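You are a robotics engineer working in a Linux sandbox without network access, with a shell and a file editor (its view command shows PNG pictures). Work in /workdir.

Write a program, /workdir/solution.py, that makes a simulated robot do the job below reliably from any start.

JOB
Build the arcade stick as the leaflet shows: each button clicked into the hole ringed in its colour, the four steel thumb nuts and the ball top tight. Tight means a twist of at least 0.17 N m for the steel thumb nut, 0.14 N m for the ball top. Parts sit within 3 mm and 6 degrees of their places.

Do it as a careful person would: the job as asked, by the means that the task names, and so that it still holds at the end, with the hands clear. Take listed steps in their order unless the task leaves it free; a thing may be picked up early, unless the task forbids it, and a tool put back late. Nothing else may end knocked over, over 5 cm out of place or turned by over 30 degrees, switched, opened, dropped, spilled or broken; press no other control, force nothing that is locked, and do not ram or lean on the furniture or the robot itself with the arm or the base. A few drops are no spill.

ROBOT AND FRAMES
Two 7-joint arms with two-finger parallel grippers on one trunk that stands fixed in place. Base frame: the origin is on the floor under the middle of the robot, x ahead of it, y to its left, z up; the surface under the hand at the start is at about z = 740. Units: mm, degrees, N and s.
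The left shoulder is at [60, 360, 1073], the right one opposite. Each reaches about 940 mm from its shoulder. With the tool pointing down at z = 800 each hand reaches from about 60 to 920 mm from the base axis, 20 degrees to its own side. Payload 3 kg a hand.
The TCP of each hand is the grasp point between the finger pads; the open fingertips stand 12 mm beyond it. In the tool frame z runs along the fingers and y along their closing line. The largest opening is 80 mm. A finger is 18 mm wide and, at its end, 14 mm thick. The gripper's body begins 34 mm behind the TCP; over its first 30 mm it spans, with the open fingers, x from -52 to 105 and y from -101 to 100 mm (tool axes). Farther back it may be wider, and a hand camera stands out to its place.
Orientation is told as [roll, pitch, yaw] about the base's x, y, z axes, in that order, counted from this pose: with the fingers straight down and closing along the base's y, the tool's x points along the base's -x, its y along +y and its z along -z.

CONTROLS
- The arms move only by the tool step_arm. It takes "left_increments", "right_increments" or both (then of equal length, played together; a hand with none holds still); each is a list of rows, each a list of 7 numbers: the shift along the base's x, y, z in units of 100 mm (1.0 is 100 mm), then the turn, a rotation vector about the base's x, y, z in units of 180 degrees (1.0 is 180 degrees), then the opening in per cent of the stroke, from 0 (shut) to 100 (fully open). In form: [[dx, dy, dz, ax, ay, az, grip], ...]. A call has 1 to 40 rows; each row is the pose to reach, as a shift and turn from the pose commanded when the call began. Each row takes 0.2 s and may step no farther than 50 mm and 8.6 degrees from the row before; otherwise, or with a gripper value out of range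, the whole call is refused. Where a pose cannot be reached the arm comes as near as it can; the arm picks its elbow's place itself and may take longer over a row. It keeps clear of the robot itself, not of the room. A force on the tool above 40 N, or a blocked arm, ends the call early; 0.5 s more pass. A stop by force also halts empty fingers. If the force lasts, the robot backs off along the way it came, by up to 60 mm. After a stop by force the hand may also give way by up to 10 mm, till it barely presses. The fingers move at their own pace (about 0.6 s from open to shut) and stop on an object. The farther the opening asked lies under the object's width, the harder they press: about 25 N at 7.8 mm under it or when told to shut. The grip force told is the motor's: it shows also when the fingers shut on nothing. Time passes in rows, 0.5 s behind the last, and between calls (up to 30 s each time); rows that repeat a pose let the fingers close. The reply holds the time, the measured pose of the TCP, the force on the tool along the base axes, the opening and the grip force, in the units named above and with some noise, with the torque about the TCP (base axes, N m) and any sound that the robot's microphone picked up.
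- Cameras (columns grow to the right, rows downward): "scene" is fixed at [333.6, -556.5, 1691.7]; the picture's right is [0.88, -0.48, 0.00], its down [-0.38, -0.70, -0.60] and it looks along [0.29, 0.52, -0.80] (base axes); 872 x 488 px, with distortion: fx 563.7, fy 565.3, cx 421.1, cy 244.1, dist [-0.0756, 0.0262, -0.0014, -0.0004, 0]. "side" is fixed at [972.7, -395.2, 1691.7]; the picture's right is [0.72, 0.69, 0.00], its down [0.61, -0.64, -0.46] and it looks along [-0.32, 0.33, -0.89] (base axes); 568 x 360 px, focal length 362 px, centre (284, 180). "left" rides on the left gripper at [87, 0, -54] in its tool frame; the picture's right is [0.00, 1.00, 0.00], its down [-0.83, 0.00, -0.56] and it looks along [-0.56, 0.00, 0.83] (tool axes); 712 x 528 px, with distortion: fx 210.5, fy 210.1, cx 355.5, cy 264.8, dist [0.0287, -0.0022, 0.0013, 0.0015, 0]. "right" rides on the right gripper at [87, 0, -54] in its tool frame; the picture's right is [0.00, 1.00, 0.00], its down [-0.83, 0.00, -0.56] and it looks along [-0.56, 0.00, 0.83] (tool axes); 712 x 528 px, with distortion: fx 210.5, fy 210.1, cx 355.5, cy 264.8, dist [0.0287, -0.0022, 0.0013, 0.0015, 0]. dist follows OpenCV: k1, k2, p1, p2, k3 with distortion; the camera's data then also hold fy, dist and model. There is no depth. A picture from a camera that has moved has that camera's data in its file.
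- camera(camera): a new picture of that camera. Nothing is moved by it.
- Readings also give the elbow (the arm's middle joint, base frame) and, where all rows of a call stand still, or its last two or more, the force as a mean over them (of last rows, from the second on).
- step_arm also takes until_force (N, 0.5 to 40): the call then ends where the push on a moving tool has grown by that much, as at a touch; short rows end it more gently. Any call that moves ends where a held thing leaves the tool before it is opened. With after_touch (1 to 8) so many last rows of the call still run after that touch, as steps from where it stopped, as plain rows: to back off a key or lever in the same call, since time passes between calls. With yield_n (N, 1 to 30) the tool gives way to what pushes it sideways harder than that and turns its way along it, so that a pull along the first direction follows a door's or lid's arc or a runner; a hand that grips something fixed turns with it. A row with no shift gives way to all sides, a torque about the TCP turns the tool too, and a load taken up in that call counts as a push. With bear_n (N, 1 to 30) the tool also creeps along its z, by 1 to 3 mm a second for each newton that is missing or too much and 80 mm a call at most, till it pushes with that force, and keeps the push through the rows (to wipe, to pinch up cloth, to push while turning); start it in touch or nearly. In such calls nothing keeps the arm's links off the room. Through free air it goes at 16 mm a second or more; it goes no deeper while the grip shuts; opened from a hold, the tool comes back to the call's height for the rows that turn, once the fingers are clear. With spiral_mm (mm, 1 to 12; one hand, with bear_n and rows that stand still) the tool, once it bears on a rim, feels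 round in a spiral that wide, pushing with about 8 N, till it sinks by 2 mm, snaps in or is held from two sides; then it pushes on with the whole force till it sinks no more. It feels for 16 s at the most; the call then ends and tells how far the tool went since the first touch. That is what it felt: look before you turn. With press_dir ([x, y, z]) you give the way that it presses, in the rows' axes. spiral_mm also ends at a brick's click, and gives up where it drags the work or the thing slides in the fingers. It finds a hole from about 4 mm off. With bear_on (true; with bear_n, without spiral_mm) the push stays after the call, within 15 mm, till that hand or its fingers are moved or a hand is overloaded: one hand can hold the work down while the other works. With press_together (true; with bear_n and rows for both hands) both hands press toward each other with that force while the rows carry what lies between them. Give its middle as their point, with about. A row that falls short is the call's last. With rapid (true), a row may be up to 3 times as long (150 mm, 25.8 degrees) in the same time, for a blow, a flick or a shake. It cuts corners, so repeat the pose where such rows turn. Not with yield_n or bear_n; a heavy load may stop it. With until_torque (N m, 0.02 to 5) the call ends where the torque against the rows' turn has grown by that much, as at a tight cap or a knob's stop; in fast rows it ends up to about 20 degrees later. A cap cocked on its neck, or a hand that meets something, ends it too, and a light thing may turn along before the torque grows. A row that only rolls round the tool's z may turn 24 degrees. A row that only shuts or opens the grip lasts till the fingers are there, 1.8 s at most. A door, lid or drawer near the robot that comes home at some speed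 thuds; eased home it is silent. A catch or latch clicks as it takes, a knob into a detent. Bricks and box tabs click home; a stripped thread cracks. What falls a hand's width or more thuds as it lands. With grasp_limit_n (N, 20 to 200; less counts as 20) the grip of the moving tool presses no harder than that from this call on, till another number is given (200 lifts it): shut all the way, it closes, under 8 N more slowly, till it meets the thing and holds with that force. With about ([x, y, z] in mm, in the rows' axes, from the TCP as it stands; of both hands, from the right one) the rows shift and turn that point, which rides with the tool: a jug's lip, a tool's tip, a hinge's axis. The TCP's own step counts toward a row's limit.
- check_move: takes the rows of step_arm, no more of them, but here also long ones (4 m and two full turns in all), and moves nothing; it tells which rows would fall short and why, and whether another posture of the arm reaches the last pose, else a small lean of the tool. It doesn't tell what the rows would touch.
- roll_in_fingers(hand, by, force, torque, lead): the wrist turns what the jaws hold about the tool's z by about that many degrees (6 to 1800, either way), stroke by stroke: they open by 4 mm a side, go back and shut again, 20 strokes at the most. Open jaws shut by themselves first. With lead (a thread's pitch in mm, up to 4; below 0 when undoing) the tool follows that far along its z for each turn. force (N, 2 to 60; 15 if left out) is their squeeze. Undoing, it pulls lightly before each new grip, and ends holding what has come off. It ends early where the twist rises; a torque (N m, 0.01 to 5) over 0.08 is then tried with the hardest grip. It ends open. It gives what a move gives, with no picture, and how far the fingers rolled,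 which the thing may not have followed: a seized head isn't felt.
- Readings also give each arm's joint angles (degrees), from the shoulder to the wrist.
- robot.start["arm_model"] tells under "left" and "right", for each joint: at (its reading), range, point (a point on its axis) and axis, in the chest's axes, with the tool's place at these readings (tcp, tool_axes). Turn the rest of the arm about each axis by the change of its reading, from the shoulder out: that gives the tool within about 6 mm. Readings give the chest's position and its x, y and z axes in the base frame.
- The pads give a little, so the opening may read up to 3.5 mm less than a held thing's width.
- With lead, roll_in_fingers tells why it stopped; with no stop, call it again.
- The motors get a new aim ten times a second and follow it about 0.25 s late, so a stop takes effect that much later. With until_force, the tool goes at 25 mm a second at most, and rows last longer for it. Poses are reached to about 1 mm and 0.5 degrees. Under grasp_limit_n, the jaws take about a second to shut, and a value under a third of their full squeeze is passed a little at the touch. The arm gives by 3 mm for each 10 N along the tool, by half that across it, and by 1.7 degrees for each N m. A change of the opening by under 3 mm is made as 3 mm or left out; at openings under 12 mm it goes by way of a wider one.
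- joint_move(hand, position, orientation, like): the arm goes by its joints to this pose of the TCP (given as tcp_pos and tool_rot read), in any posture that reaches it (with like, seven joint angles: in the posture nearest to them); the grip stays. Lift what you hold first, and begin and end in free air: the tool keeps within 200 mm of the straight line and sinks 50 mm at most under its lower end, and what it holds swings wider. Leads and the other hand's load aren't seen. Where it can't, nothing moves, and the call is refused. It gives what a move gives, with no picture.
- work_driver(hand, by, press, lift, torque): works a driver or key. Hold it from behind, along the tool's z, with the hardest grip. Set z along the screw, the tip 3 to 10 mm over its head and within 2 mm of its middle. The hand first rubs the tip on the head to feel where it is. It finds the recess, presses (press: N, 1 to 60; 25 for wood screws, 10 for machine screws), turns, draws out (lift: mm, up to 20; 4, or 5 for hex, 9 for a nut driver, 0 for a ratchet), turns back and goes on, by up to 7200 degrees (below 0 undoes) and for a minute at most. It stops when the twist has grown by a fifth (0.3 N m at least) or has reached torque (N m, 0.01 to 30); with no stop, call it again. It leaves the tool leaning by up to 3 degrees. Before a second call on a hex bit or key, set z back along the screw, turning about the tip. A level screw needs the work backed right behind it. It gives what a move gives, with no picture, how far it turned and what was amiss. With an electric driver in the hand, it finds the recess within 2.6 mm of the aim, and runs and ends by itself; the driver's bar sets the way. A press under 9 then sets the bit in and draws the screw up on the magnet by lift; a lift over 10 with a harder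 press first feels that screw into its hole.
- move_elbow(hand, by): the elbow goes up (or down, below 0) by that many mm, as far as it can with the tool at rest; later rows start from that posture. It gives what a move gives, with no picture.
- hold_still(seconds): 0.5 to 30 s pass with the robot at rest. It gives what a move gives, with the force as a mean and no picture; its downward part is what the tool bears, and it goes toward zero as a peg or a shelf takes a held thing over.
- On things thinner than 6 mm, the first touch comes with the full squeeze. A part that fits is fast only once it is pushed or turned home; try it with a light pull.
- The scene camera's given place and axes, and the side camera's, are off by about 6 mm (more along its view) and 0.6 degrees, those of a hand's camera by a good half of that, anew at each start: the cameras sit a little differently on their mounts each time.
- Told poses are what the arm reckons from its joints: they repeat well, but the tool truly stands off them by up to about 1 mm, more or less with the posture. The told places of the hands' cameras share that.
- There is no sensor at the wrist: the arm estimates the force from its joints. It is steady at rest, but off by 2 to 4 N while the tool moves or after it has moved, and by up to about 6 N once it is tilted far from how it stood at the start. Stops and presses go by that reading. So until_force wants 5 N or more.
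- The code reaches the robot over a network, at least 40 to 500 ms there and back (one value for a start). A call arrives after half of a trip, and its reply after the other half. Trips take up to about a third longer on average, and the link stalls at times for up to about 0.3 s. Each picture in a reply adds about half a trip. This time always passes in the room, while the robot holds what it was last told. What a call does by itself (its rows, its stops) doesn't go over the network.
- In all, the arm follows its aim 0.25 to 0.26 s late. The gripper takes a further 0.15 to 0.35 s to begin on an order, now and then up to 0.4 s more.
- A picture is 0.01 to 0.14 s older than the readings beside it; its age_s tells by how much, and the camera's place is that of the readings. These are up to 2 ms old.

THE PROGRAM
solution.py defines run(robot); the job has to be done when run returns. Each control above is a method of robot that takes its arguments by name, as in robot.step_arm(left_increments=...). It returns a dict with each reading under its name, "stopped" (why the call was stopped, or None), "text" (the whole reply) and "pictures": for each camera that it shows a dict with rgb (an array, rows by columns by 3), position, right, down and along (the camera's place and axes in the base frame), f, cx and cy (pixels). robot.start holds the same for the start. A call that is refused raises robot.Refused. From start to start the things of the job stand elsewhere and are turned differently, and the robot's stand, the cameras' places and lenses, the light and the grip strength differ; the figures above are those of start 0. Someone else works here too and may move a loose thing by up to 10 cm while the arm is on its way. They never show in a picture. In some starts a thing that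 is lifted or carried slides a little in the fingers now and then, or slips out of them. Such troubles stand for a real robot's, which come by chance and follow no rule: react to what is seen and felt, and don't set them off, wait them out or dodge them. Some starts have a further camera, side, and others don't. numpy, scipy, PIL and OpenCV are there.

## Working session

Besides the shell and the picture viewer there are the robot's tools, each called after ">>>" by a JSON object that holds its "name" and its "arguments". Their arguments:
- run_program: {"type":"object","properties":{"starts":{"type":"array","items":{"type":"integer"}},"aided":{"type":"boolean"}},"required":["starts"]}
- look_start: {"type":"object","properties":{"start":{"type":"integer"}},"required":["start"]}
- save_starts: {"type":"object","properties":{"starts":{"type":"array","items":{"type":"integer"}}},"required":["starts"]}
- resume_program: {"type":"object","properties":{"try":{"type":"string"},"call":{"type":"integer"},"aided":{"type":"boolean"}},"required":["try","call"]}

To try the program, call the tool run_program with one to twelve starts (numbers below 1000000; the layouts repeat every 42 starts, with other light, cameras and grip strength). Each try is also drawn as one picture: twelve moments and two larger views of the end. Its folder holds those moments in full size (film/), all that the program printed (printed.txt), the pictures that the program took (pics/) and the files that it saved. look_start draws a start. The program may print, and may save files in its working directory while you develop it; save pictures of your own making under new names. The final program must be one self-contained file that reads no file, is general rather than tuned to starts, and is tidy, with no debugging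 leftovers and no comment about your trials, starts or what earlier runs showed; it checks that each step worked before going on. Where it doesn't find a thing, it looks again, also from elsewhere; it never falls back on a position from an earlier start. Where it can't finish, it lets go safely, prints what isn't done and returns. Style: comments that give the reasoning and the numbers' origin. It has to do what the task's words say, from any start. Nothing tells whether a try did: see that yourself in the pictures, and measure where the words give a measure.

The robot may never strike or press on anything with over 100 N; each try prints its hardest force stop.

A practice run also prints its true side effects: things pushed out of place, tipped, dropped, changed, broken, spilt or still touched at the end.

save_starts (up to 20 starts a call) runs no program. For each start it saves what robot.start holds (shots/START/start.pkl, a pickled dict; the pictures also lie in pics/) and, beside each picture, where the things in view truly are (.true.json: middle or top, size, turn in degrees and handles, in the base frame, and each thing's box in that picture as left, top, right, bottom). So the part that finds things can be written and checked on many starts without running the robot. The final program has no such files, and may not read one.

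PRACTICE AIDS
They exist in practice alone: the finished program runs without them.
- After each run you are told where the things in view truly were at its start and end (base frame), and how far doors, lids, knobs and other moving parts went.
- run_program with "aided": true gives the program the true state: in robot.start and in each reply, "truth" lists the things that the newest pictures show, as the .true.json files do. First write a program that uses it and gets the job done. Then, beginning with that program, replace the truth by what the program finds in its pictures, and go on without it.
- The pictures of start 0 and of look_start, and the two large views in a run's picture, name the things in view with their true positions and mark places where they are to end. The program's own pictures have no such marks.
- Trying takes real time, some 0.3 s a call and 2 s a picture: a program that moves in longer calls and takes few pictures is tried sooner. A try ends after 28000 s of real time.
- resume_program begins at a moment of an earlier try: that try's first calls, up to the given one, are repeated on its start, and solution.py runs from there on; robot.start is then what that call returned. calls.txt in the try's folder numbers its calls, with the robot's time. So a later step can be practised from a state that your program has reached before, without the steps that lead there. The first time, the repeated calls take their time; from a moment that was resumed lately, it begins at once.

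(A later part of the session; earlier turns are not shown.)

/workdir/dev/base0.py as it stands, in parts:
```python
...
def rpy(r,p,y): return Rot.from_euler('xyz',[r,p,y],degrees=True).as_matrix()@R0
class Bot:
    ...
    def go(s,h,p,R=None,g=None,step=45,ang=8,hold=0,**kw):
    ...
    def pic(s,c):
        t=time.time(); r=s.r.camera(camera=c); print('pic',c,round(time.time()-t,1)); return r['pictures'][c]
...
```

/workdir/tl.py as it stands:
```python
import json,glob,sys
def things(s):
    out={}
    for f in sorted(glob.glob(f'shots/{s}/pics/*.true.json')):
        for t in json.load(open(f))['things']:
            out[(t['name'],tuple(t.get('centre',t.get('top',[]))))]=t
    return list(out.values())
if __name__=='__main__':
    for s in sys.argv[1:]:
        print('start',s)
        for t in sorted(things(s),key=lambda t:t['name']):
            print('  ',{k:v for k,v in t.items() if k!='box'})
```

View /workdir/pics/m.png

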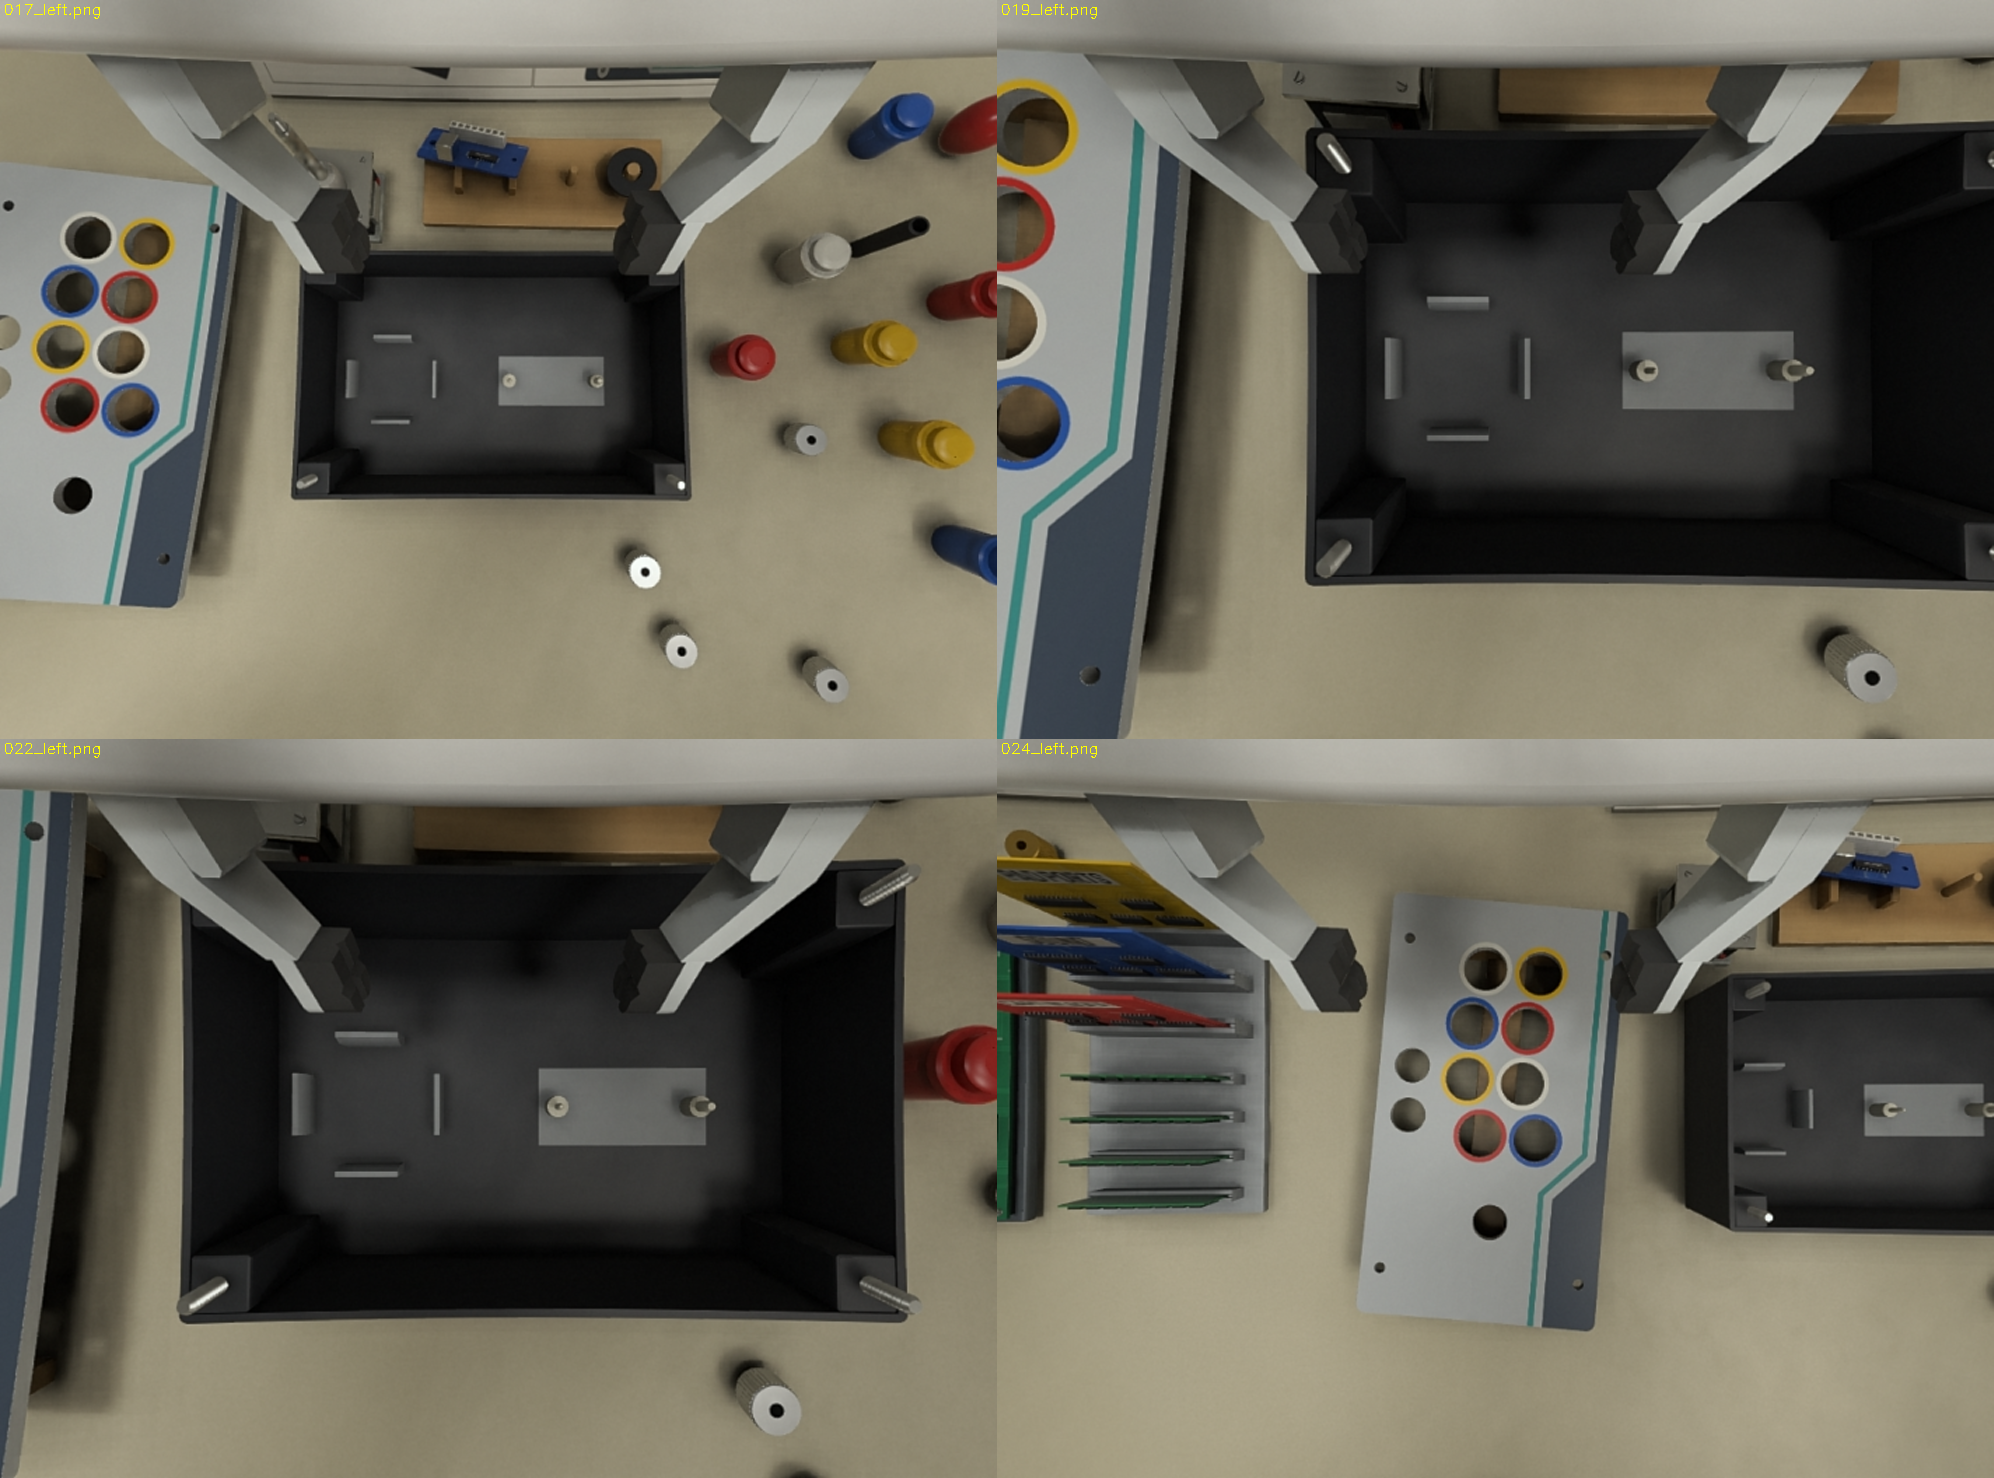

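View /workdir/pics/m2.png

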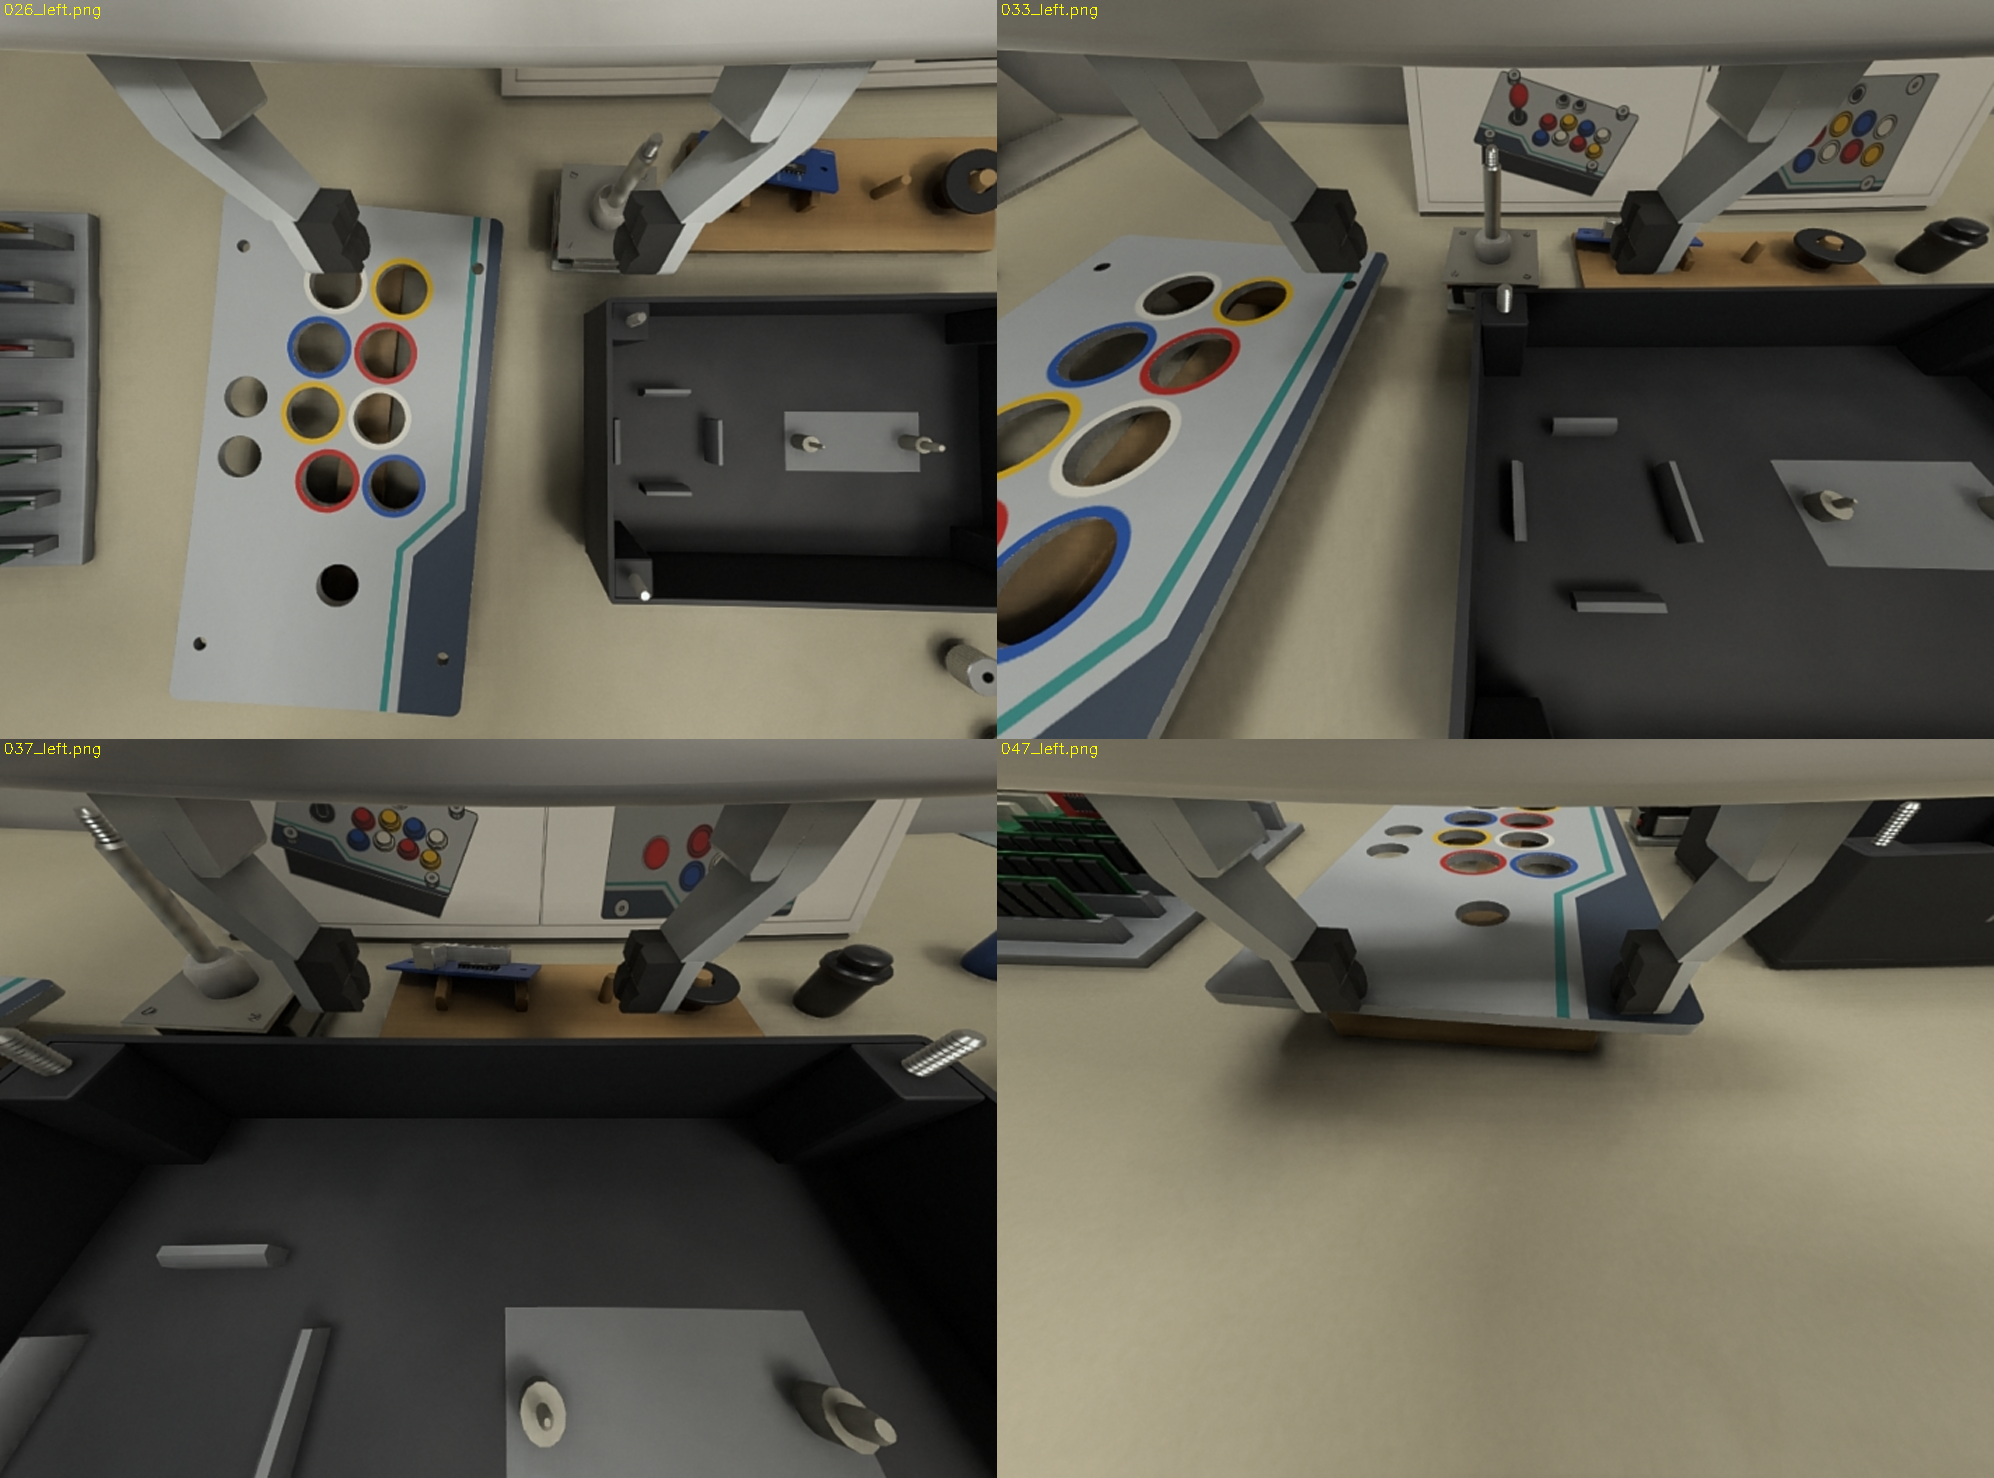

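```bash
cd /workdir; python3 - <<'E'
import sys; sys.path.insert(0,'dev')
from base0 import *
from tl import things
import pickle,os
np.set_printoptions(precision=2,suppress=True,linewidth=200)
for s in list(range(8))+[42,43]:
    st=pickle.load(open(f'shots/{s}/start.pkl','rb'))
    for h in ('left','right'):
        p=st['pictures'][h]; R=rpy(*st[h+'_tool_rot']); t=np.array(st[h+'_tcp_pos'])
        print(s,h,t,st[h+'_tool_rot'],R.T@(p['position']-t),R.T@p['along']*100,R.T@p['right']*100,p['f'],p['fy'],p['cx'],p['cy'],p['dist']*100,p['rgb'].shape)
    print(st['chest position'],st['chest axes'],st['arm_model']['left']['point'][0],{c:(st['pictures'][c]['rgb'].shape,st['pictures'][c]['f']) for c in ('scene','side')})
far=[]
allp=[]
for s in range(42):
    for t in things(s):
        c=t['centre']; d=min(np.hypot(c[0]-60,c[1]-360),np.hypot(c[0]-60,c[1]+360))
        allp.append(c)
        if d>780: far.append((round(d),s,t['name'],c))
        if t['tilt'] and 'enc' not in t['name']: print('tilted',s,t['name'],t['tilt'],c)
        if ('button' in t['name'] and c[2]!=755) or ('nut' in t['name'] and c[2]!=746): print('odd z',s,t['name'],c)
for f in sorted(far)[::-1]: print(f)
allp=np.array(allp); print(allp.min(0),allp.max(0))
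E
```

```text
0 left [ 554.   226.3 1013.6] [0.0, 0.0, 0.0] [ 86.9   0.2 -53. ] [-56.17  -0.05  82.73] [ -0.13 100.    -0.02] 210.5 210.1 355.5 264.8 [ 2.87 -0.22  0.13  0.15  0.  ] (528, 712, 3)
0 right [ 474.8 -228.  1036.1] [0.0, 0.0, 0.1] [ 86.7   -0.45 -53.5 ] [-56.11  -0.06  82.77] [ -0.15 100.    -0.04] 210.5 210.1 355.5 264.8 [ 2.87 -0.22  0.13  0.15  0.  ] (528, 712, 3)
[-0.0, -0.1, 1073.0] [[1.0, 0.0004, 0.0], [-0.0004, 1.0, 0.0], [0.0, 0.0, 1.0]] [60.0, 360.0, 0.0] {'scene': ((488, 872, 3), 563.7), 'side': ((360, 568, 3), 361.9)}
1 left [ 505.8  247.8 1021.7] [0.0, 0.0, 0.1] [ 86.7    0.05 -53.2 ] [-56.38   0.07  82.59] [  0.11 100.    -0.01] 210.5 210.1 355.5 264.8 [ 2.87 -0.22  0.13  0.15  0.  ] (528, 712, 3)
1 right [ 557.6 -156.3 1039.6] [0.0, 0.1, 0.1] [ 86.39  -0.55 -53.55] [-56.41   0.08  82.57] [  0.14 100.    -0.01] 210.5 210.1 355.5 264.8 [ 2.87 -0.22  0.13  0.15  0.  ] (528, 712, 3)
[0.1, 0.0, 1072.8] [[1.0, 0.0004, 0.0], [-0.0004, 1.0, 0.0], [0.0, 0.0, 1.0]] [60.0, 360.0, 0.0] {'scene': ((488, 872, 3), 625.8), 'side': ((360, 568, 3), 494.5)}
2 left [ 506.3  201.1 1043.2] [0.0, 0.1, 0.0] [ 86.49  -0.2  -53.25] [-56.31  -0.02  82.64] [  0.05 100.     0.06] 210.5 210.1 355.5 264.8 [ 2.87 -0.22  0.13  0.15  0.  ] (528, 712, 3)
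2 right [ 569.7 -143.  1076.3] [0.0, 0.0, 0.1] [ 86.2    0.45 -53.4 ] [-56.31  -0.04  82.64] [ -0.01 100.     0.04] 210.5 210.1 355.5 264.8 [ 2.87 -0.22  0.13  0.15  0.  ] (528, 712, 3)
[0.0, 0.1, 1073.1] [[1.0, 0.0004, 0.0], [-0.0004, 1.0, 0.0], [0.0, 0.0, 1.0]] [60.0, 360.0, 0.0] {'scene': ((488, 872, 3), 625.8), 'side': ((360, 568, 3), 350.0)}
3 left [579.3 259.  996.8] [0.0, 0.0, 0.0] [ 86.5   0.  -53.4] [-56.24   0.05  82.69] [  0.02 100.    -0.03] 210.5 210.1 355.5 264.8 [ 2.87 -0.22  0.13  0.15  0.  ] (528, 712, 3)
3 right [ 586.6 -242.1 1096.1] [0.0, 0.0, 0.1] [ 87.    -0.45 -53.  ] [-56.37  -0.08  82.6 ] [ -0.15 100.     0.  ] 210.5 210.1 355.5 264.8 [ 2.87 -0.22  0.13  0.15  0.  ] (528, 712, 3)
[0.0, -0.1, 1073.0] [[1.0, 0.0004, 0.0], [-0.0004, 1.0, 0.0], [0.0, 0.0, 1.0]] [60.0, 360.0, 0.0] {'scene': ((488, 872, 3), 625.8), 'side': ((360, 568, 3), 386.3)}
4 left [ 635.2  201.6 1090.4] [0.0, 0.0, 0.1] [ 86.7   -0.15 -52.9 ] [-56.05   0.04  82.81] [  0.06 100.     0.  ] 210.5 210.1 355.5 264.8 [ 2.87 -0.22  0.13  0.15  0.  ] (528, 712, 3)
4 right [ 543.3 -275.2  998.1] [0.0, 0.0, 0.1] [ 86.    -0.05 -53.4 ] [-56.11   0.02  82.77] [  0.05 100.     0.01] 210.5 210.1 355.5 264.8 [ 2.87 -0.22  0.13  0.15  0.  ] (528, 712, 3)
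[0.0, 0.1, 1072.9] [[1.0, 0.0004, 0.0], [-0.0004, 1.0, 0.0], [0.0, 0.0, 1.0]] [60.0, 360.0, 0.0] {'scene': ((488, 872, 3), 625.8), 'side': ((360, 568, 3), 373.8)}
5 left [ 525.4  164.6 1003.4] [0.0, 0.0, 0.0] [ 86.7   0.2 -53.4] [-56.33   0.1   82.63] [  0.   100.    -0.12] 210.5 210.1 355.5 264.8 [ 2.87 -0.22  0.13  0.15  0.  ] (528, 712, 3)
5 right [ 504.8 -215.6 1086.8] [0.0, 0.0, 0.1] [ 87.    -0.05 -53.2 ] [-56.34   0.15  82.62] [  0.01 100.    -0.18] 210.5 210.1 355.5 264.8 [ 2.87 -0.22  0.13  0.15  0.  ] (528, 712, 3)
[0.0, 0.0, 1073.0] [[1.0, 0.0004, 0.0], [-0.0004, 1.0, 0.0], [0.0, 0.0, 1.0]] [60.0, 360.0, 0.0] {'scene': ((488, 872, 3), 480.4), 'side': ((360, 568, 3), 472.6)}
6 left [ 553.7  213.  1070.9] [0.1, 0.1, 0.2] [ 86.49   0.09 -53.05] [-56.31  -0.04  82.64] [  0.13 100.     0.12] 210.5 210.1 355.5 264.8 [ 2.87 -0.22  0.13  0.15  0.  ] (528, 712, 3)
6 right [ 592.1 -338.2 1088.1] [0.0, 0.0, 0.0] [ 86.1   0.1 -53.4] [-56.24  -0.02  82.69] [  0.15 100.     0.13] 210.5 210.1 355.5 264.8 [ 2.87 -0.22  0.13  0.15  0.  ] (528, 712, 3)
[0.0, 0.0, 1072.9] [[1.0, 0.0004, 0.0], [-0.0004, 1.0, 0.0], [0.0, 0.0, 1.0]] [60.0, 360.0, 0.0] {'scene': ((488, 872, 3), 539.5), 'side': ((360, 568, 3), 494.5)}
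7 left [ 554.6   22.  1013.7] [0.0, 0.0, 0.0] [ 86.6   0.  -53. ] [-56.23   0.03  82.69] [  0.04 100.     0.  ] 210.5 210.1 355.5 264.8 [ 2.87 -0.22  0.13  0.15  0.  ] (528, 712, 3)
7 right [ 450.5 -421.9 1041.4] [0.0, 0.0, 0.0] [ 87.2   0.  -53.3] [-56.19   0.05  82.72] [  0.02 100.    -0.04] 210.5 210.1 355.5 264.8 [ 2.87 -0.22  0.13  0.15  0.  ] (528, 712, 3)
[-0.0, -0.1, 1073.0] [[1.0, 0.0004, 0.0], [-0.0004, 1.0, 0.0], [0.0, 0.0, 1.0]] [60.0, 360.0, 0.0] {'scene': ((488, 872, 3), 606.7), 'side': ((360, 568, 3), 445.8)}
42 left [ 586.4  272.1 1057.4] [0.0, 0.0, 0.0] [ 86.4  -0.2 -53. ] [-56.15  -0.04  82.75] [  0.08 100.     0.1 ] 210.5 210.1 355.5 264.8 [ 2.87 -0.22  0.13  0.15  0.  ] (528, 712, 3)
42 right [ 609.8 -234.1 1020.4] [0.0, 0.1, 0.0] [ 86.19   0.6  -53.45] [-56.22  -0.09  82.7 ] [  0.1  100.     0.18] 210.5 210.1 355.5 264.8 [ 2.87 -0.22  0.13  0.15  0.  ] (528, 712, 3)
[-0.1, 0.0, 1073.1] [[1.0, 0.0004, 0.0], [-0.0004, 1.0, 0.0], [0.0, 0.0, 1.0]] [60.0, 360.0, 0.0] {'scene': ((488, 872, 3), 625.8), 'side': ((360, 568, 3), 468.6)}
43 left [ 475.   252.7 1071.9] [-0.1, 0.0, 0.1] [ 86.7   -0.24 -52.9 ] [-56.2    0.23  82.72] [  0.18 100.    -0.15] 210.5 210.1 355.5 264.8 [ 2.87 -0.22  0.13  0.15  0.  ] (528, 712, 3)
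43 right [ 638.5 -272.6  993.7] [0.0, 0.0, 0.0] [ 86.1   0.5 -53.8] [-56.05   0.29  82.82] [  0.31 100.    -0.14] 210.5 210.1 355.5 264.8 [ 2.87 -0.22  0.13  0.15  0.  ] (528, 712, 3)
[-0.1, -0.0, 1073.1] [[1.0, 0.0004, 0.0], [-0.0004, 1.0, 0.0], [0.0, 0.0, 1.0]] [60.0, 360.0, 0.0] {'scene': ((488, 872, 3), 560.7), 'side': ((360, 568, 3), 494.5)}
tilted 4 dust washer 18 [745.0, -50.0, 760.0]
tilted 7 dust washer 1 [734.0, -230.0, 758.0]
tilted 13 dust washer 4 [741.0, -87.0, 758.0]
tilted 18 dust washer 20 [811.0, -1.0, 760.0]
tilted 20 dust washer 19 [798.0, -207.0, 760.0]
(876, 5, 'red arcade button', [936.0, -346.0, 755.0])
(870, 19, 'steel thumb nut', [922.0, -239.0, 746.0])
(856, 39, 'encoder board', [850.0, -30.0, 761.0])
(855, 1, 'white arcade button', [900.0, -200.0, 755.0])
(853, 12, 'shaft sleeve', [897.0, -195.0, 757.0])
(851, 25, 'white arcade button', [910.0, -321.0, 755.0])
(851, 20, 'red arcade button', [903.0, -473.0, 755.0])
(847, 16, 'steel thumb nut', [907.0, -353.0, 746.0])
(839, 28, 'shaft sleeve', [882.0, -191.0, 757.0])
(838, 18, 'white arcade button', [884.0, -205.0, 755.0])
(832, 18, 'dust washer', [811.0, -1.0, 760.0])
(829, 39, 'lever unit', [840.0, 78.0, 780.0])
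(826, 28, 'steel thumb nut', [877.0, -240.0, 746.0])
(825, 38, 'steel thumb nut', [881.0, -275.0, 746.0])
(824, 27, 'steel thumb nut', [883.0, -325.0, 746.0])
(822, 19, 'steel thumb nut', [882.0, -380.0, 746.0])
(821, 22, 'steel thumb nut', [881.0, -343.0, 746.0])
(821, 20, 'lever unit', [811.0, 28.0, 780.0])
(821, 7, 'steel thumb nut', [878.0, -429.0, 746.0])
(818, 36, 'encoder board', [797.0, 6.0, 761.0])
(814, 0, 'encoder board', [819.0, 66.0, 759.0])
(813, 37, 'steel thumb nut', [872.0, -320.0, 746.0])
(811, 5, 'encoder board', [796.0, 19.0, 761.0])
(810, 39, 'dust washer', [845.0, -161.0, 757.0])
(809, 31, 'steel thumb nut', [869.0, -347.0, 746.0])
(807, 36, 'shaft sleeve', [867.0, -386.0, 757.0])
(806, 18, 'encoder board', [801.0, -44.0, 750.0])
(806, 11, 'red arcade button', [864.0, -309.0, 755.0])
(806, 3, 'steel thumb nut', [859.0, -255.0, 746.0])
(805, 26, 'steel thumb nut', [862.0, -294.0, 746.0])
(804, 32, 'white arcade button', [864.0, -334.0, 755.0])
(799, 0, 'dust washer', [798.0, -54.0, 757.0])
(796, 29, 'dust washer', [800.0, -66.0, 757.0])
(795, 12, 'white arcade button', [851.0, -285.0, 755.0])
(795, 5, 'shaft sleeve', [828.0, -156.0, 757.0])
(793, 19, 'dust washer', [795.0, -61.0, 757.0])
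(791, 18, 'red arcade button', [822.0, -148.0, 755.0])
(787, 36, 'blue arcade button', [824.0, -170.0, 755.0])
(786, 39, 'white arcade button', [842.0, -278.0, 755.0])
(785, 36, 'dust washer', [803.0, -106.0, 757.0])
(784, 39, 'shaft sleeve', [836.0, -471.0, 757.0])
(783, 38, 'dust washer', [759.0, 8.0, 757.0])
(781, 28, 'dust washer', [754.0, 2.0, 757.0])
(780, 5, 'dust washer', [793.0, -92.0, 757.0])
[ 302. -519.  746.] [936. 413. 780.]
```

```bash
cd /workdir/dev && cat >> base0.py <<'E'
import pickle
class Log:
    def __init__(s,robot):
        s.r=robot; s.start=robot.start; s.log=[('start',{},robot.start)]; s.Refused=robot.Refused
    def __getattr__(s,n):
        f=getattr(s.r,n)
        def g(**k):
            r=f(**k); s.log.append((n,k,r)); return r
        return g
    def save(s): pickle.dump(s.log,open('log.pkl','wb'))
E
cat > e1.py <<'E'
def run(robot):
    robot=Log(robot)
    b=Bot(robot)
    r=robot.camera(camera='left'); print({k:v for k,v in r.items() if k!='pictures'})
    for i in range(4):
        r=robot.hold_still(seconds=0.5); p=b.pic('left'); print(r['left_tcp_pos'],r['left_tool_rot'],p['position'],p['along'],p['right'])
    b.go('right',[420,-480,1080])
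    # calibration views of the panel
    for yaw in (-120,-60,0,60,100):
        R=rpy(0,0,yaw); b.go('left',[640,321,860],R); b.pic('left')
    for yaw,pitch,z in ((0,30,830),(-90,30,830),(80,25,830),(0,15,900),(0,-15,850)):
        R=rpy(0,pitch,yaw); b.go('left',[620,321,z],R); b.pic('left')
    for g in (60,30,0,100):
        b.go('left',[450,250,900],rpy(0,0,0),g=g,hold=3); b.pic('left')
    # small corrections
    for d in ([0.3,0,0],[0.3,0,0],[0.3,0,0],[-0.3,0,0],[-0.3,0,0],[0,0.3,0],[0,0.3,0],[0,-0.3,0],[0,0,0.3],[0,0,-0.3],[0,0,0]):
        b.go('left',b.cmd['left'][0]+d); p=b.pic('left'); print(p['position'])
    # case
    for p,yaw,pitch in (([640,60,870],0,0),([640,60,850],-90,0),([640,100,850],-90,20),([640,60,850],-160,0),([640,60,850],70,0),([640,100,830],0,25),([640,-10,800],-90,10),([640,-10,790],0,0)):
        b.go('left',p,rpy(0,pitch,yaw)); b.pic('left')
    b.go('left',[640,100,900],rpy(0,0,0))
    # lever unit and board
    for p,yaw,pitch in (([780,168,860],0,0),([780,168,860],-90,0),([780,168,860],60,0),([790,70,840],-20,-10),([790,70,840],-80,-10),([770,60,860],50,-5)):
        b.go('left',p,rpy(0,pitch,yaw)); b.pic('left')
    b.go('left',[600,250,1000],rpy(0,0,0))
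    b.go('left',[420,480,1080])
    for p,yaw,pitch in (([640,0,870],0,0),([640,0,870],90,0),([640,0,870],170,0),([640,0,870],-70,0),([640,-30,830],10,25),([790,-54,830],20,-5),([790,-54,830],90,0),([745,-236,815],0,0),([745,-236,815],80,0),([800,-330,815],0,0),([800,-330,815],80,0),([597,-183,800],0,0),([597,-183,800],80,0),([597,-183,750],0,0),([597,-183,900],0,0),([521,-289,810],0,0),([521,-289,760],0,0),([521,-289,900],0,0)):
        b.go('right',p,rpy(0,pitch,yaw)); b.pic('right')
    b.pic('scene')
    robot.save()
E
cat base0.py e1.py > ../solution.py
```

```text
(no output)
```

>>> {"name": "run_program", "arguments": {"starts": [0]}}

```text
start 0: the program ran to its end; ended at 149 s after 128 calls; force stops 0; side effects: none; picture: runs/006_start0/film.png
truly, at the start (base frame, mm): lever unit middle [780.0, 168.0, 780.0], turned -93.0 degrees; encoder board middle [819.0, 66.0, 759.0], turned 74.0 degrees; shaft sleeve middle [745.0, -236.0, 757.0], turned 2.0 degrees; dust washer middle [798.0, -54.0, 757.0], turned -91.0 degrees; control panel middle [640.0, 321.0, 768.0], turned -5.0 degrees; steel thumb nut middle [597.0, -183.0, 746.0], turned 176.0 degrees; steel thumb nut middle [502.0, -60.0, 746.0], turned 147.0 degrees; steel thumb nut middle [431.0, -184.0, 746.0], turned 165.0 degrees; steel thumb nut middle [450.0, -83.0, 746.0], turned -133.0 degrees; red arcade button middle [701.0, -300.0, 755.0], turned 42.0 degrees; yellow arcade button middle [667.0, -227.0, 755.0], turned -96.0 degrees; blue arcade button middle [831.0, -246.0, 755.0], turned 111.0 degrees; white arcade button middle [825.0, -371.0, 755.0], turned 86.0 degrees; blue arcade button middle [521.0, -289.0, 755.0], turned 172.0 degrees; white arcade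 button middle [731.0, -187.0, 755.0], turned 168.0 degrees; red arcade button middle [657.0, -134.0, 755.0], turned -95.0 degrees
truly, at the end (base frame, mm): lever unit middle [780.0, 168.0, 780.0], turned -93.0 degrees; encoder board middle [819.0, 66.0, 759.0], turned 74.0 degrees; shaft sleeve middle [745.0, -236.0, 757.0], turned 2.0 degrees; dust washer middle [798.0, -54.0, 757.0], turned -91.0 degrees; control panel middle [640.0, 321.0, 768.0], turned -5.0 degrees; steel thumb nut middle [597.0, -183.0, 746.0], turned 176.0 degrees; steel thumb nut middle [502.0, -60.0, 746.0], turned 147.0 degrees; steel thumb nut middle [431.0, -184.0, 746.0], turned 165.0 degrees; steel thumb nut middle [450.0, -83.0, 746.0], turned -133.0 degrees; red arcade button middle [701.0, -300.0, 755.0], turned 42.0 degrees; yellow arcade button middle [667.0, -227.0, 755.0], turned -96.0 degrees; blue arcade button middle [831.0, -246.0, 755.0], turned 111.0 degrees; white arcade button middle [825.0, -371.0, 755.0], turned 86.0 degrees; blue arcade button middle [521.0, -289.0, 755.0], turned 172.0 degrees; white arcade button middle [731.0, -187.0, 755.0], turned 168.0 degrees; red arcade button middle [657.0, -134.0, 755.0], turned -95.0 degrees
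 850.1] [-0.2, -0.1, 85.4] F [-0.7, -1.0, 1.0] w 79.6 None [] t 106.8 0.3
go left [ 420  480 1080] -> [565.1, 198.6, 926.2] [-0.2, -0.3, 86.1] F [-0.8, -0.8, 0.0] w 79.6 None [] t 108.7 0.4
go right [640   0 870] -> [640.0, 0.1, 870.2] [-0.2, 0.2, 0.0] F [-0.6, 0.5, 0.2] w 80.0 None [] t 112.2 0.9
pic right 0.5
go right [640   0 870] -> [640.2, -0.3, 870.0] [0.1, 0.2, 90.0] F [0.1, 0.3, -0.6] w 80.0 None [] t 115.9 0.6
pic right 0.7
go right [640   0 870] -> [639.7, 0.2, 870.3] [0.1, -0.2, 170.0] F [-0.3, 0.8, -0.5] w 80.0 None [] t 119.4 0.6
pic right 0.6
go right [640   0 870] -> [639.5, 0.2, 870.2] [-0.1, 0.1, -83.7] F [-0.1, 0.4, -0.1] w 80.0 None [] t 124.8 1.1
pic right 0.7
go right [640 -30 830] -> [640.3, -0.2, 870.2] [-0.1, 0.1, -83.7] F [0.1, 0.5, -0.2] w 80.0 None [] t 127.1 0.4
pic right 0.5
go right [790 -54 830] -> [640.3, -0.2, 870.2] [-0.1, 0.1, -83.7] F [0.1, 0.4, -0.2] w 80.0 None [] t 128.9 0.3
pic right 0.5
go right [790 -54 830] -> [640.3, -0.2, 870.2] [-0.1, 0.1, -83.7] F [0.2, 0.5, -0.2] w 80.0 None [] t 130.4 0.3
pic right 0.5
go right [ 745 -236  815] -> [640.3, -0.2, 870.2] [-0.1, 0.1, -83.7] F [0.1, 0.5, -0.2] w 80.0 None [] t 132.2 0.3
pic right 0.6
go right [ 745 -236  815] -> [640.3, -0.2, 870.2] [-0.1, 0.1, -83.7] F [0.2, 0.4, -0.2] w 80.0 None [] t 133.7 0.3
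pic right 0.5
go right [ 800 -330  815] -> [640.3, -0.2, 870.2] [-0.1, 0.1, -83.7] F [0.1, 0.4, -0.2] w 80.0 None [] t 135.2 0.2
pic right 0.5
go right [ 800 -330  815] -> [640.3, -0.2, 870.2] [-0.1, 0.1, -83.7] F [0.1, 0.4, -0.1] w 80.0 None [] t 136.7 0.3
pic right 0.5
go right [ 597 -183  800] -> [640.3, -0.2, 870.2] [-0.1, 0.1, -83.7] F [0.1, 0.5, -0.1] w 80.0 None [] t 138.4 0.3
pic right 0.5
go right [ 597 -183  800] -> [640.3, -0.2, 870.2] [-0.1, 0.1, -83.7] F [0.2, 0.4, -0.2] w 80.0 None [] t 140.0 0.3
pic right 0.6
go right [ 597 -183  750] -> [640.3, -0.2, 870.2] [-0.1, 0.1, -83.7] F [0.1, 0.5, -0.2] w 80.0 None [] t 141.7 0.3
pic right 0.5
go right [ 597 -183  900] -> [640.3, -0.2, 870.2] [-0.1, 0.1, -83.7] F [0.1, 0.4, -0.2] w 80.0 None [] t 143.4 0.3
pic right 0.5
go right [ 521 -289  810] -> [640.3, -0.2, 870.2] [-0.1, 0.1, -83.7] F [0.1, 0.4, -0.2] w 80.0 None [] t 144.9 0.3
pic right 0.5
go right [ 521 -289  760] -> [640.3, -0.2, 870.2] [-0.1, 0.1, -83.7] F [0.1, 0.4, -0.2] w 80.0 None [] t 146.7 0.3
pic right 0.5
go right [ 521 -289  900] -> [640.3, -0.2, 870.2] [-0.1, 0.1, -83.7] F [0.2, 0.4, -0.2] w 80.0 None [] t 148.2 0.2
pic right 0.6
pic scene 0.5
```

```bash
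cd /workdir/runs/006_start0; grep -v '^pic' printed.txt | cut -c1-260 | head -62
```

```text
{'stopped': None, 'text': 'taken', 'taken': ''}
[554.1, 226.1, 1013.6] [0.0, 0.0, 0.0] [ 467.3  226.3 1066.6] [ 5.617e-01 -5.000e-04 -8.273e-01] [1.3e-03 1.0e+00 2.0e-04]
[554.1, 226.1, 1013.6] [0.0, 0.0, 0.0] [ 467.3  226.3 1066.6] [ 5.617e-01 -5.000e-04 -8.273e-01] [1.3e-03 1.0e+00 2.0e-04]
[554.1, 226.1, 1013.6] [0.0, 0.0, 0.0] [ 467.3  226.3 1066.6] [ 5.617e-01 -5.000e-04 -8.273e-01] [1.3e-03 1.0e+00 3.0e-04]
[554.1, 226.1, 1013.6] [0.0, 0.0, 0.0] [ 467.3  226.3 1066.6] [ 5.617e-01 -5.000e-04 -8.273e-01] [1.3e-03 1.0e+00 3.0e-04]
go right [ 420 -480 1080] -> [419.3, -480.1, 1080.4] [0.2, 0.0, 0.2] F [-0.8, 1.7, 0.1] w 80.0 None [] t 9.9 0.4
go left [640 321 860] -> [640.7, 321.1, 859.6] [0.1, -0.2, -120.0] F [-0.4, -1.0, 0.0] w 80.0 None [] t 13.7 0.8
go left [640 321 860] -> [640.1, 320.9, 859.7] [0.0, 0.0, -60.0] F [-0.5, -0.2, 0.5] w 80.0 None [] t 16.6 0.5
go left [640 321 860] -> [640.0, 321.4, 860.1] [-0.1, 0.3, 0.3] F [0.6, 0.9, 0.6] w 80.0 None [] t 19.6 0.5
go left [640 321 860] -> [639.8, 321.2, 859.6] [-0.2, 0.2, 60.0] F [-0.5, 1.9, 0.0] w 80.0 None [] t 22.5 0.5
go left [640 321 860] -> [639.8, 320.9, 859.6] [0.1, 0.2, 99.9] F [-0.2, 0.9, 0.3] w 80.0 None [] t 25.0 0.4
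go left [620 321 830] -> [620.0, 320.9, 830.0] [-0.1, 30.0, -0.3] F [-0.3, -1.1, 1.2] w 80.0 None [] t 28.9 0.7
go left [620 321 830] -> [620.0, 320.3, 829.5] [-0.3, 30.0, -90.5] F [-0.3, -0.3, 0.6] w 80.0 None [] t 32.8 0.7
go left [620 321 830] -> [619.9, 321.0, 829.3] [0.0, 24.9, 80.4] F [1.0, -1.6, 0.6] w 80.0 None [] t 38.5 1.1
go left [620 321 900] -> [620.2, 321.1, 900.3] [0.1, 15.1, -0.3] F [-1.3, -0.7, 0.0] w 80.0 None [] t 42.1 0.6
go left [620 321 850] -> [620.5, 321.1, 850.4] [-0.2, -14.9, 0.1] F [0.2, -0.1, -0.5] w 80.0 None [] t 44.3 0.4
go left [450 250 900] -> [449.8, 250.3, 900.1] [0.1, -0.1, 0.1] F [-0.2, 0.0, -0.1] w 48.0 None [] t 47.2 0.5
go left [450 250 900] -> [449.8, 250.3, 900.0] [0.1, -0.1, 0.1] F [-0.2, 0.0, -0.1] w 24.0 None [] t 49.8 0.4
go left [450 250 900] -> [449.9, 250.4, 900.1] [0.1, -0.1, 0.1] F [-0.2, 0.0, 0.2] w 0.0 None [] t 52.4 0.4
go left [450 250 900] -> [449.9, 250.4, 900.1] [0.1, -0.1, 0.1] F [-0.1, 0.1, 0.0] w 79.6 None [] t 55.4 0.4
go left [450.3 250.  900. ] -> [449.8, 250.3, 900.0] [0.1, -0.1, 0.1] F [-0.3, 0.1, 0.0] w 79.6 None [] t 56.9 0.2
[364.  249.9 953. ]
go left [450.6 250.  900. ] -> [450.7, 250.0, 900.0] [0.1, -0.1, 0.1] F [0.2, 0.1, -0.2] w 79.6 None [] t 58.5 0.2
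[363.9 249.8 953. ]
go left [450.9 250.  900. ] -> [450.7, 250.0, 900.0] [0.1, -0.1, 0.1] F [0.2, 0.2, -0.1] w 79.6 None [] t 60.0 0.2
[363.9 249.8 953. ]
go left [450.6 250.  900. ] -> [450.7, 250.0, 900.0] [0.1, -0.1, 0.1] F [0.1, 0.3, -0.1] w 79.6 None [] t 61.7 0.4
[363.9 249.8 953. ]
go left [450.3 250.  900. ] -> [450.7, 250.0, 900.0] [0.1, -0.1, 0.1] F [0.2, 0.1, 0.0] w 79.6 None [] t 63.2 0.2
[363.9 249.8 953. ]
go left [450.3 250.3 900. ] -> [450.7, 249.9, 900.0] [0.1, -0.1, 0.1] F [0.1, 0.2, -0.1] w 79.6 None [] t 64.7 0.2
[363.9 249.8 953. ]
go left [450.3 250.6 900. ] -> [450.0, 250.3, 900.2] [0.1, -0.1, 0.1] F [0.1, -0.4, 0.5] w 79.6 None [] t 66.3 0.3
[363.1 250.  953. ]
go left [450.3 250.3 900. ] -> [450.0, 250.3, 900.1] [0.1, -0.1, 0.1] F [0.1, -0.4, 0.4] w 79.6 None [] t 67.8 0.3
[363.1 250.  952.9]
go left [450.3 250.3 900.3] -> [450.0, 250.3, 900.2] [0.1, -0.1, 0.1] F [0.1, -0.7, 0.6] w 79.6 None [] t 69.4 0.2
[363.1 250.  952.9]
go left [450.3 250.3 900. ] -> [450.0, 250.3, 900.2] [0.1, -0.1, 0.1] F [-0.1, -0.5, 0.6] w 79.6 None [] t 71.0 0.2
[363.1 250.  952.9]
go left [450.3 250.3 900. ] -> [450.0, 250.3, 900.2] [0.1, -0.1, 0.1] F [-0.1, -0.4, 0.5] w 79.6 None [] t 72.5 0.2
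[363.1 250.  952.9]
go left [640  60 870] -> [640.7, 59.6, 870.0] [0.2, 0.1, 0.1] F [-1.7, 1.3, 0.4] w 79.6 None [] t 75.3 0.6
go left [640  60 850] -> [640.2, 59.9, 850.1] [0.1, 0.2, -90.0] F [-1.1, 0.2, -0.6] w 79.6 None [] t 79.1 0.7
go left [640 100 850] -> [639.8, 100.7, 849.9] [-0.1, 19.6, -90.0] F [-0.2, -0.8, -0.6] w 79.6 None [] t 81.1 0.3
go left [640  60 850] -> [640.6, 59.8, 850.2] [0.1, 0.0, -160.1] F [-0.3, 1.1, -0.6] w 79.6 None [] t 84.6 0.6
go left [640  60 850] -> [640.1, 60.5, 850.3] [-0.2, 0.0, 85.4] F [-0.4, -1.1, 1.0] w 79.6 None [] t 89.6 1.0
go left [640 100 830] -> [639.9, 60.1, 850.2] [-0.2, -0.1, 85.4] F [-0.7, -0.8, 0.9] w 79.6 None [] t 91.2 0.3
go left [640 -10 800] -> [639.9, 60.1, 850.1] [-0.2, -0.1, 85.4] F [-0.7, -0.9, 0.9] w 79.6 None [] t 92.7 0.3
go left [640 -10 790] -> [639.9, 60.1, 850.1] [-0.2, -0.1, 85.4] F [-0.7, -0.8, 1.0] w 79.6 None [] t 94.4 0.3
go left [640 100 900] -> [639.9, 60.1, 850.1] [-0.2, -0.1, 85.4] F [-0.8, -1.0, 0.9] w 79.6 None [] t 96.0 0.3
go left [780 168 860] -> [639.9, 60.1, 850.2] [-0.2, -0.1, 85.4] F [-0.8, -0.8, 0.9] w 79.6 None [] t 97.0 0.4
go left [780 168 860] -> [639.9, 60.1, 850.2] [-0.2, -0.1, 85.4] F [-0.8, -0.7, 0.9] w 79.6 None [] t 98.6 0.3
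go left [780 168 860] -> [639.9, 60.1, 850.1] [-0.2, -0.1, 85.4] F [-0.9, -0.9, 0.9] w 79.6 None [] t 100.2 0.2
go left [790  70 840] -> [639.9, 60.1, 850.2] [-0.2, -0.1, 85.4] F [-0.7, -0.7, 1.1] w 79.6 None [] t 101.8 0.3
go left [790  70 840] -> [639.9, 60.1, 850.1] [-0.2, -0.1, 85.4] F [-0.7, -0.8, 1.0] w 79.6 None [] t 103.5 0.3
go left [770  60 860] -> [639.9, 60.0, 850.1] [-0.2, -0.1, 85.4] F [-0.7, -0.7, 1.0] w 79.6 None [] t 105.2 0.3
go left [ 600  250 1000] -> [639.9, 60.1, 850.1] [-0.2, -0.1, 85.4] F [-0.7, -1.0, 1.0] w 79.6 None [] t 106.8 0.3
go left [ 420  480 1080] -> [565.1, 198.6, 926.2] [-0.2, -0.3, 86.1] F [-0.8, -0.8, 0.0] w 79.6 None [] t 108.7 0.4
go right [640   0 870] -> [640.0, 0.1, 870.2] [-0.2, 0.2, 0.0] F [-0.6, 0.5, 0.2] w 80.0 None [] t 112.2 0.9
go right [640   0 870] -> [640.2, -0.3, 870.0] [0.1, 0.2, 90.0] F [0.1, 0.3, -0.6] w 80.0 None [] t 115.9 0.6
go right [640   0 870] -> [639.7, 0.2, 870.3] [0.1, -0.2, 170.0] F [-0.3, 0.8, -0.5] w 80.0 None [] t 119.4 0.6
```

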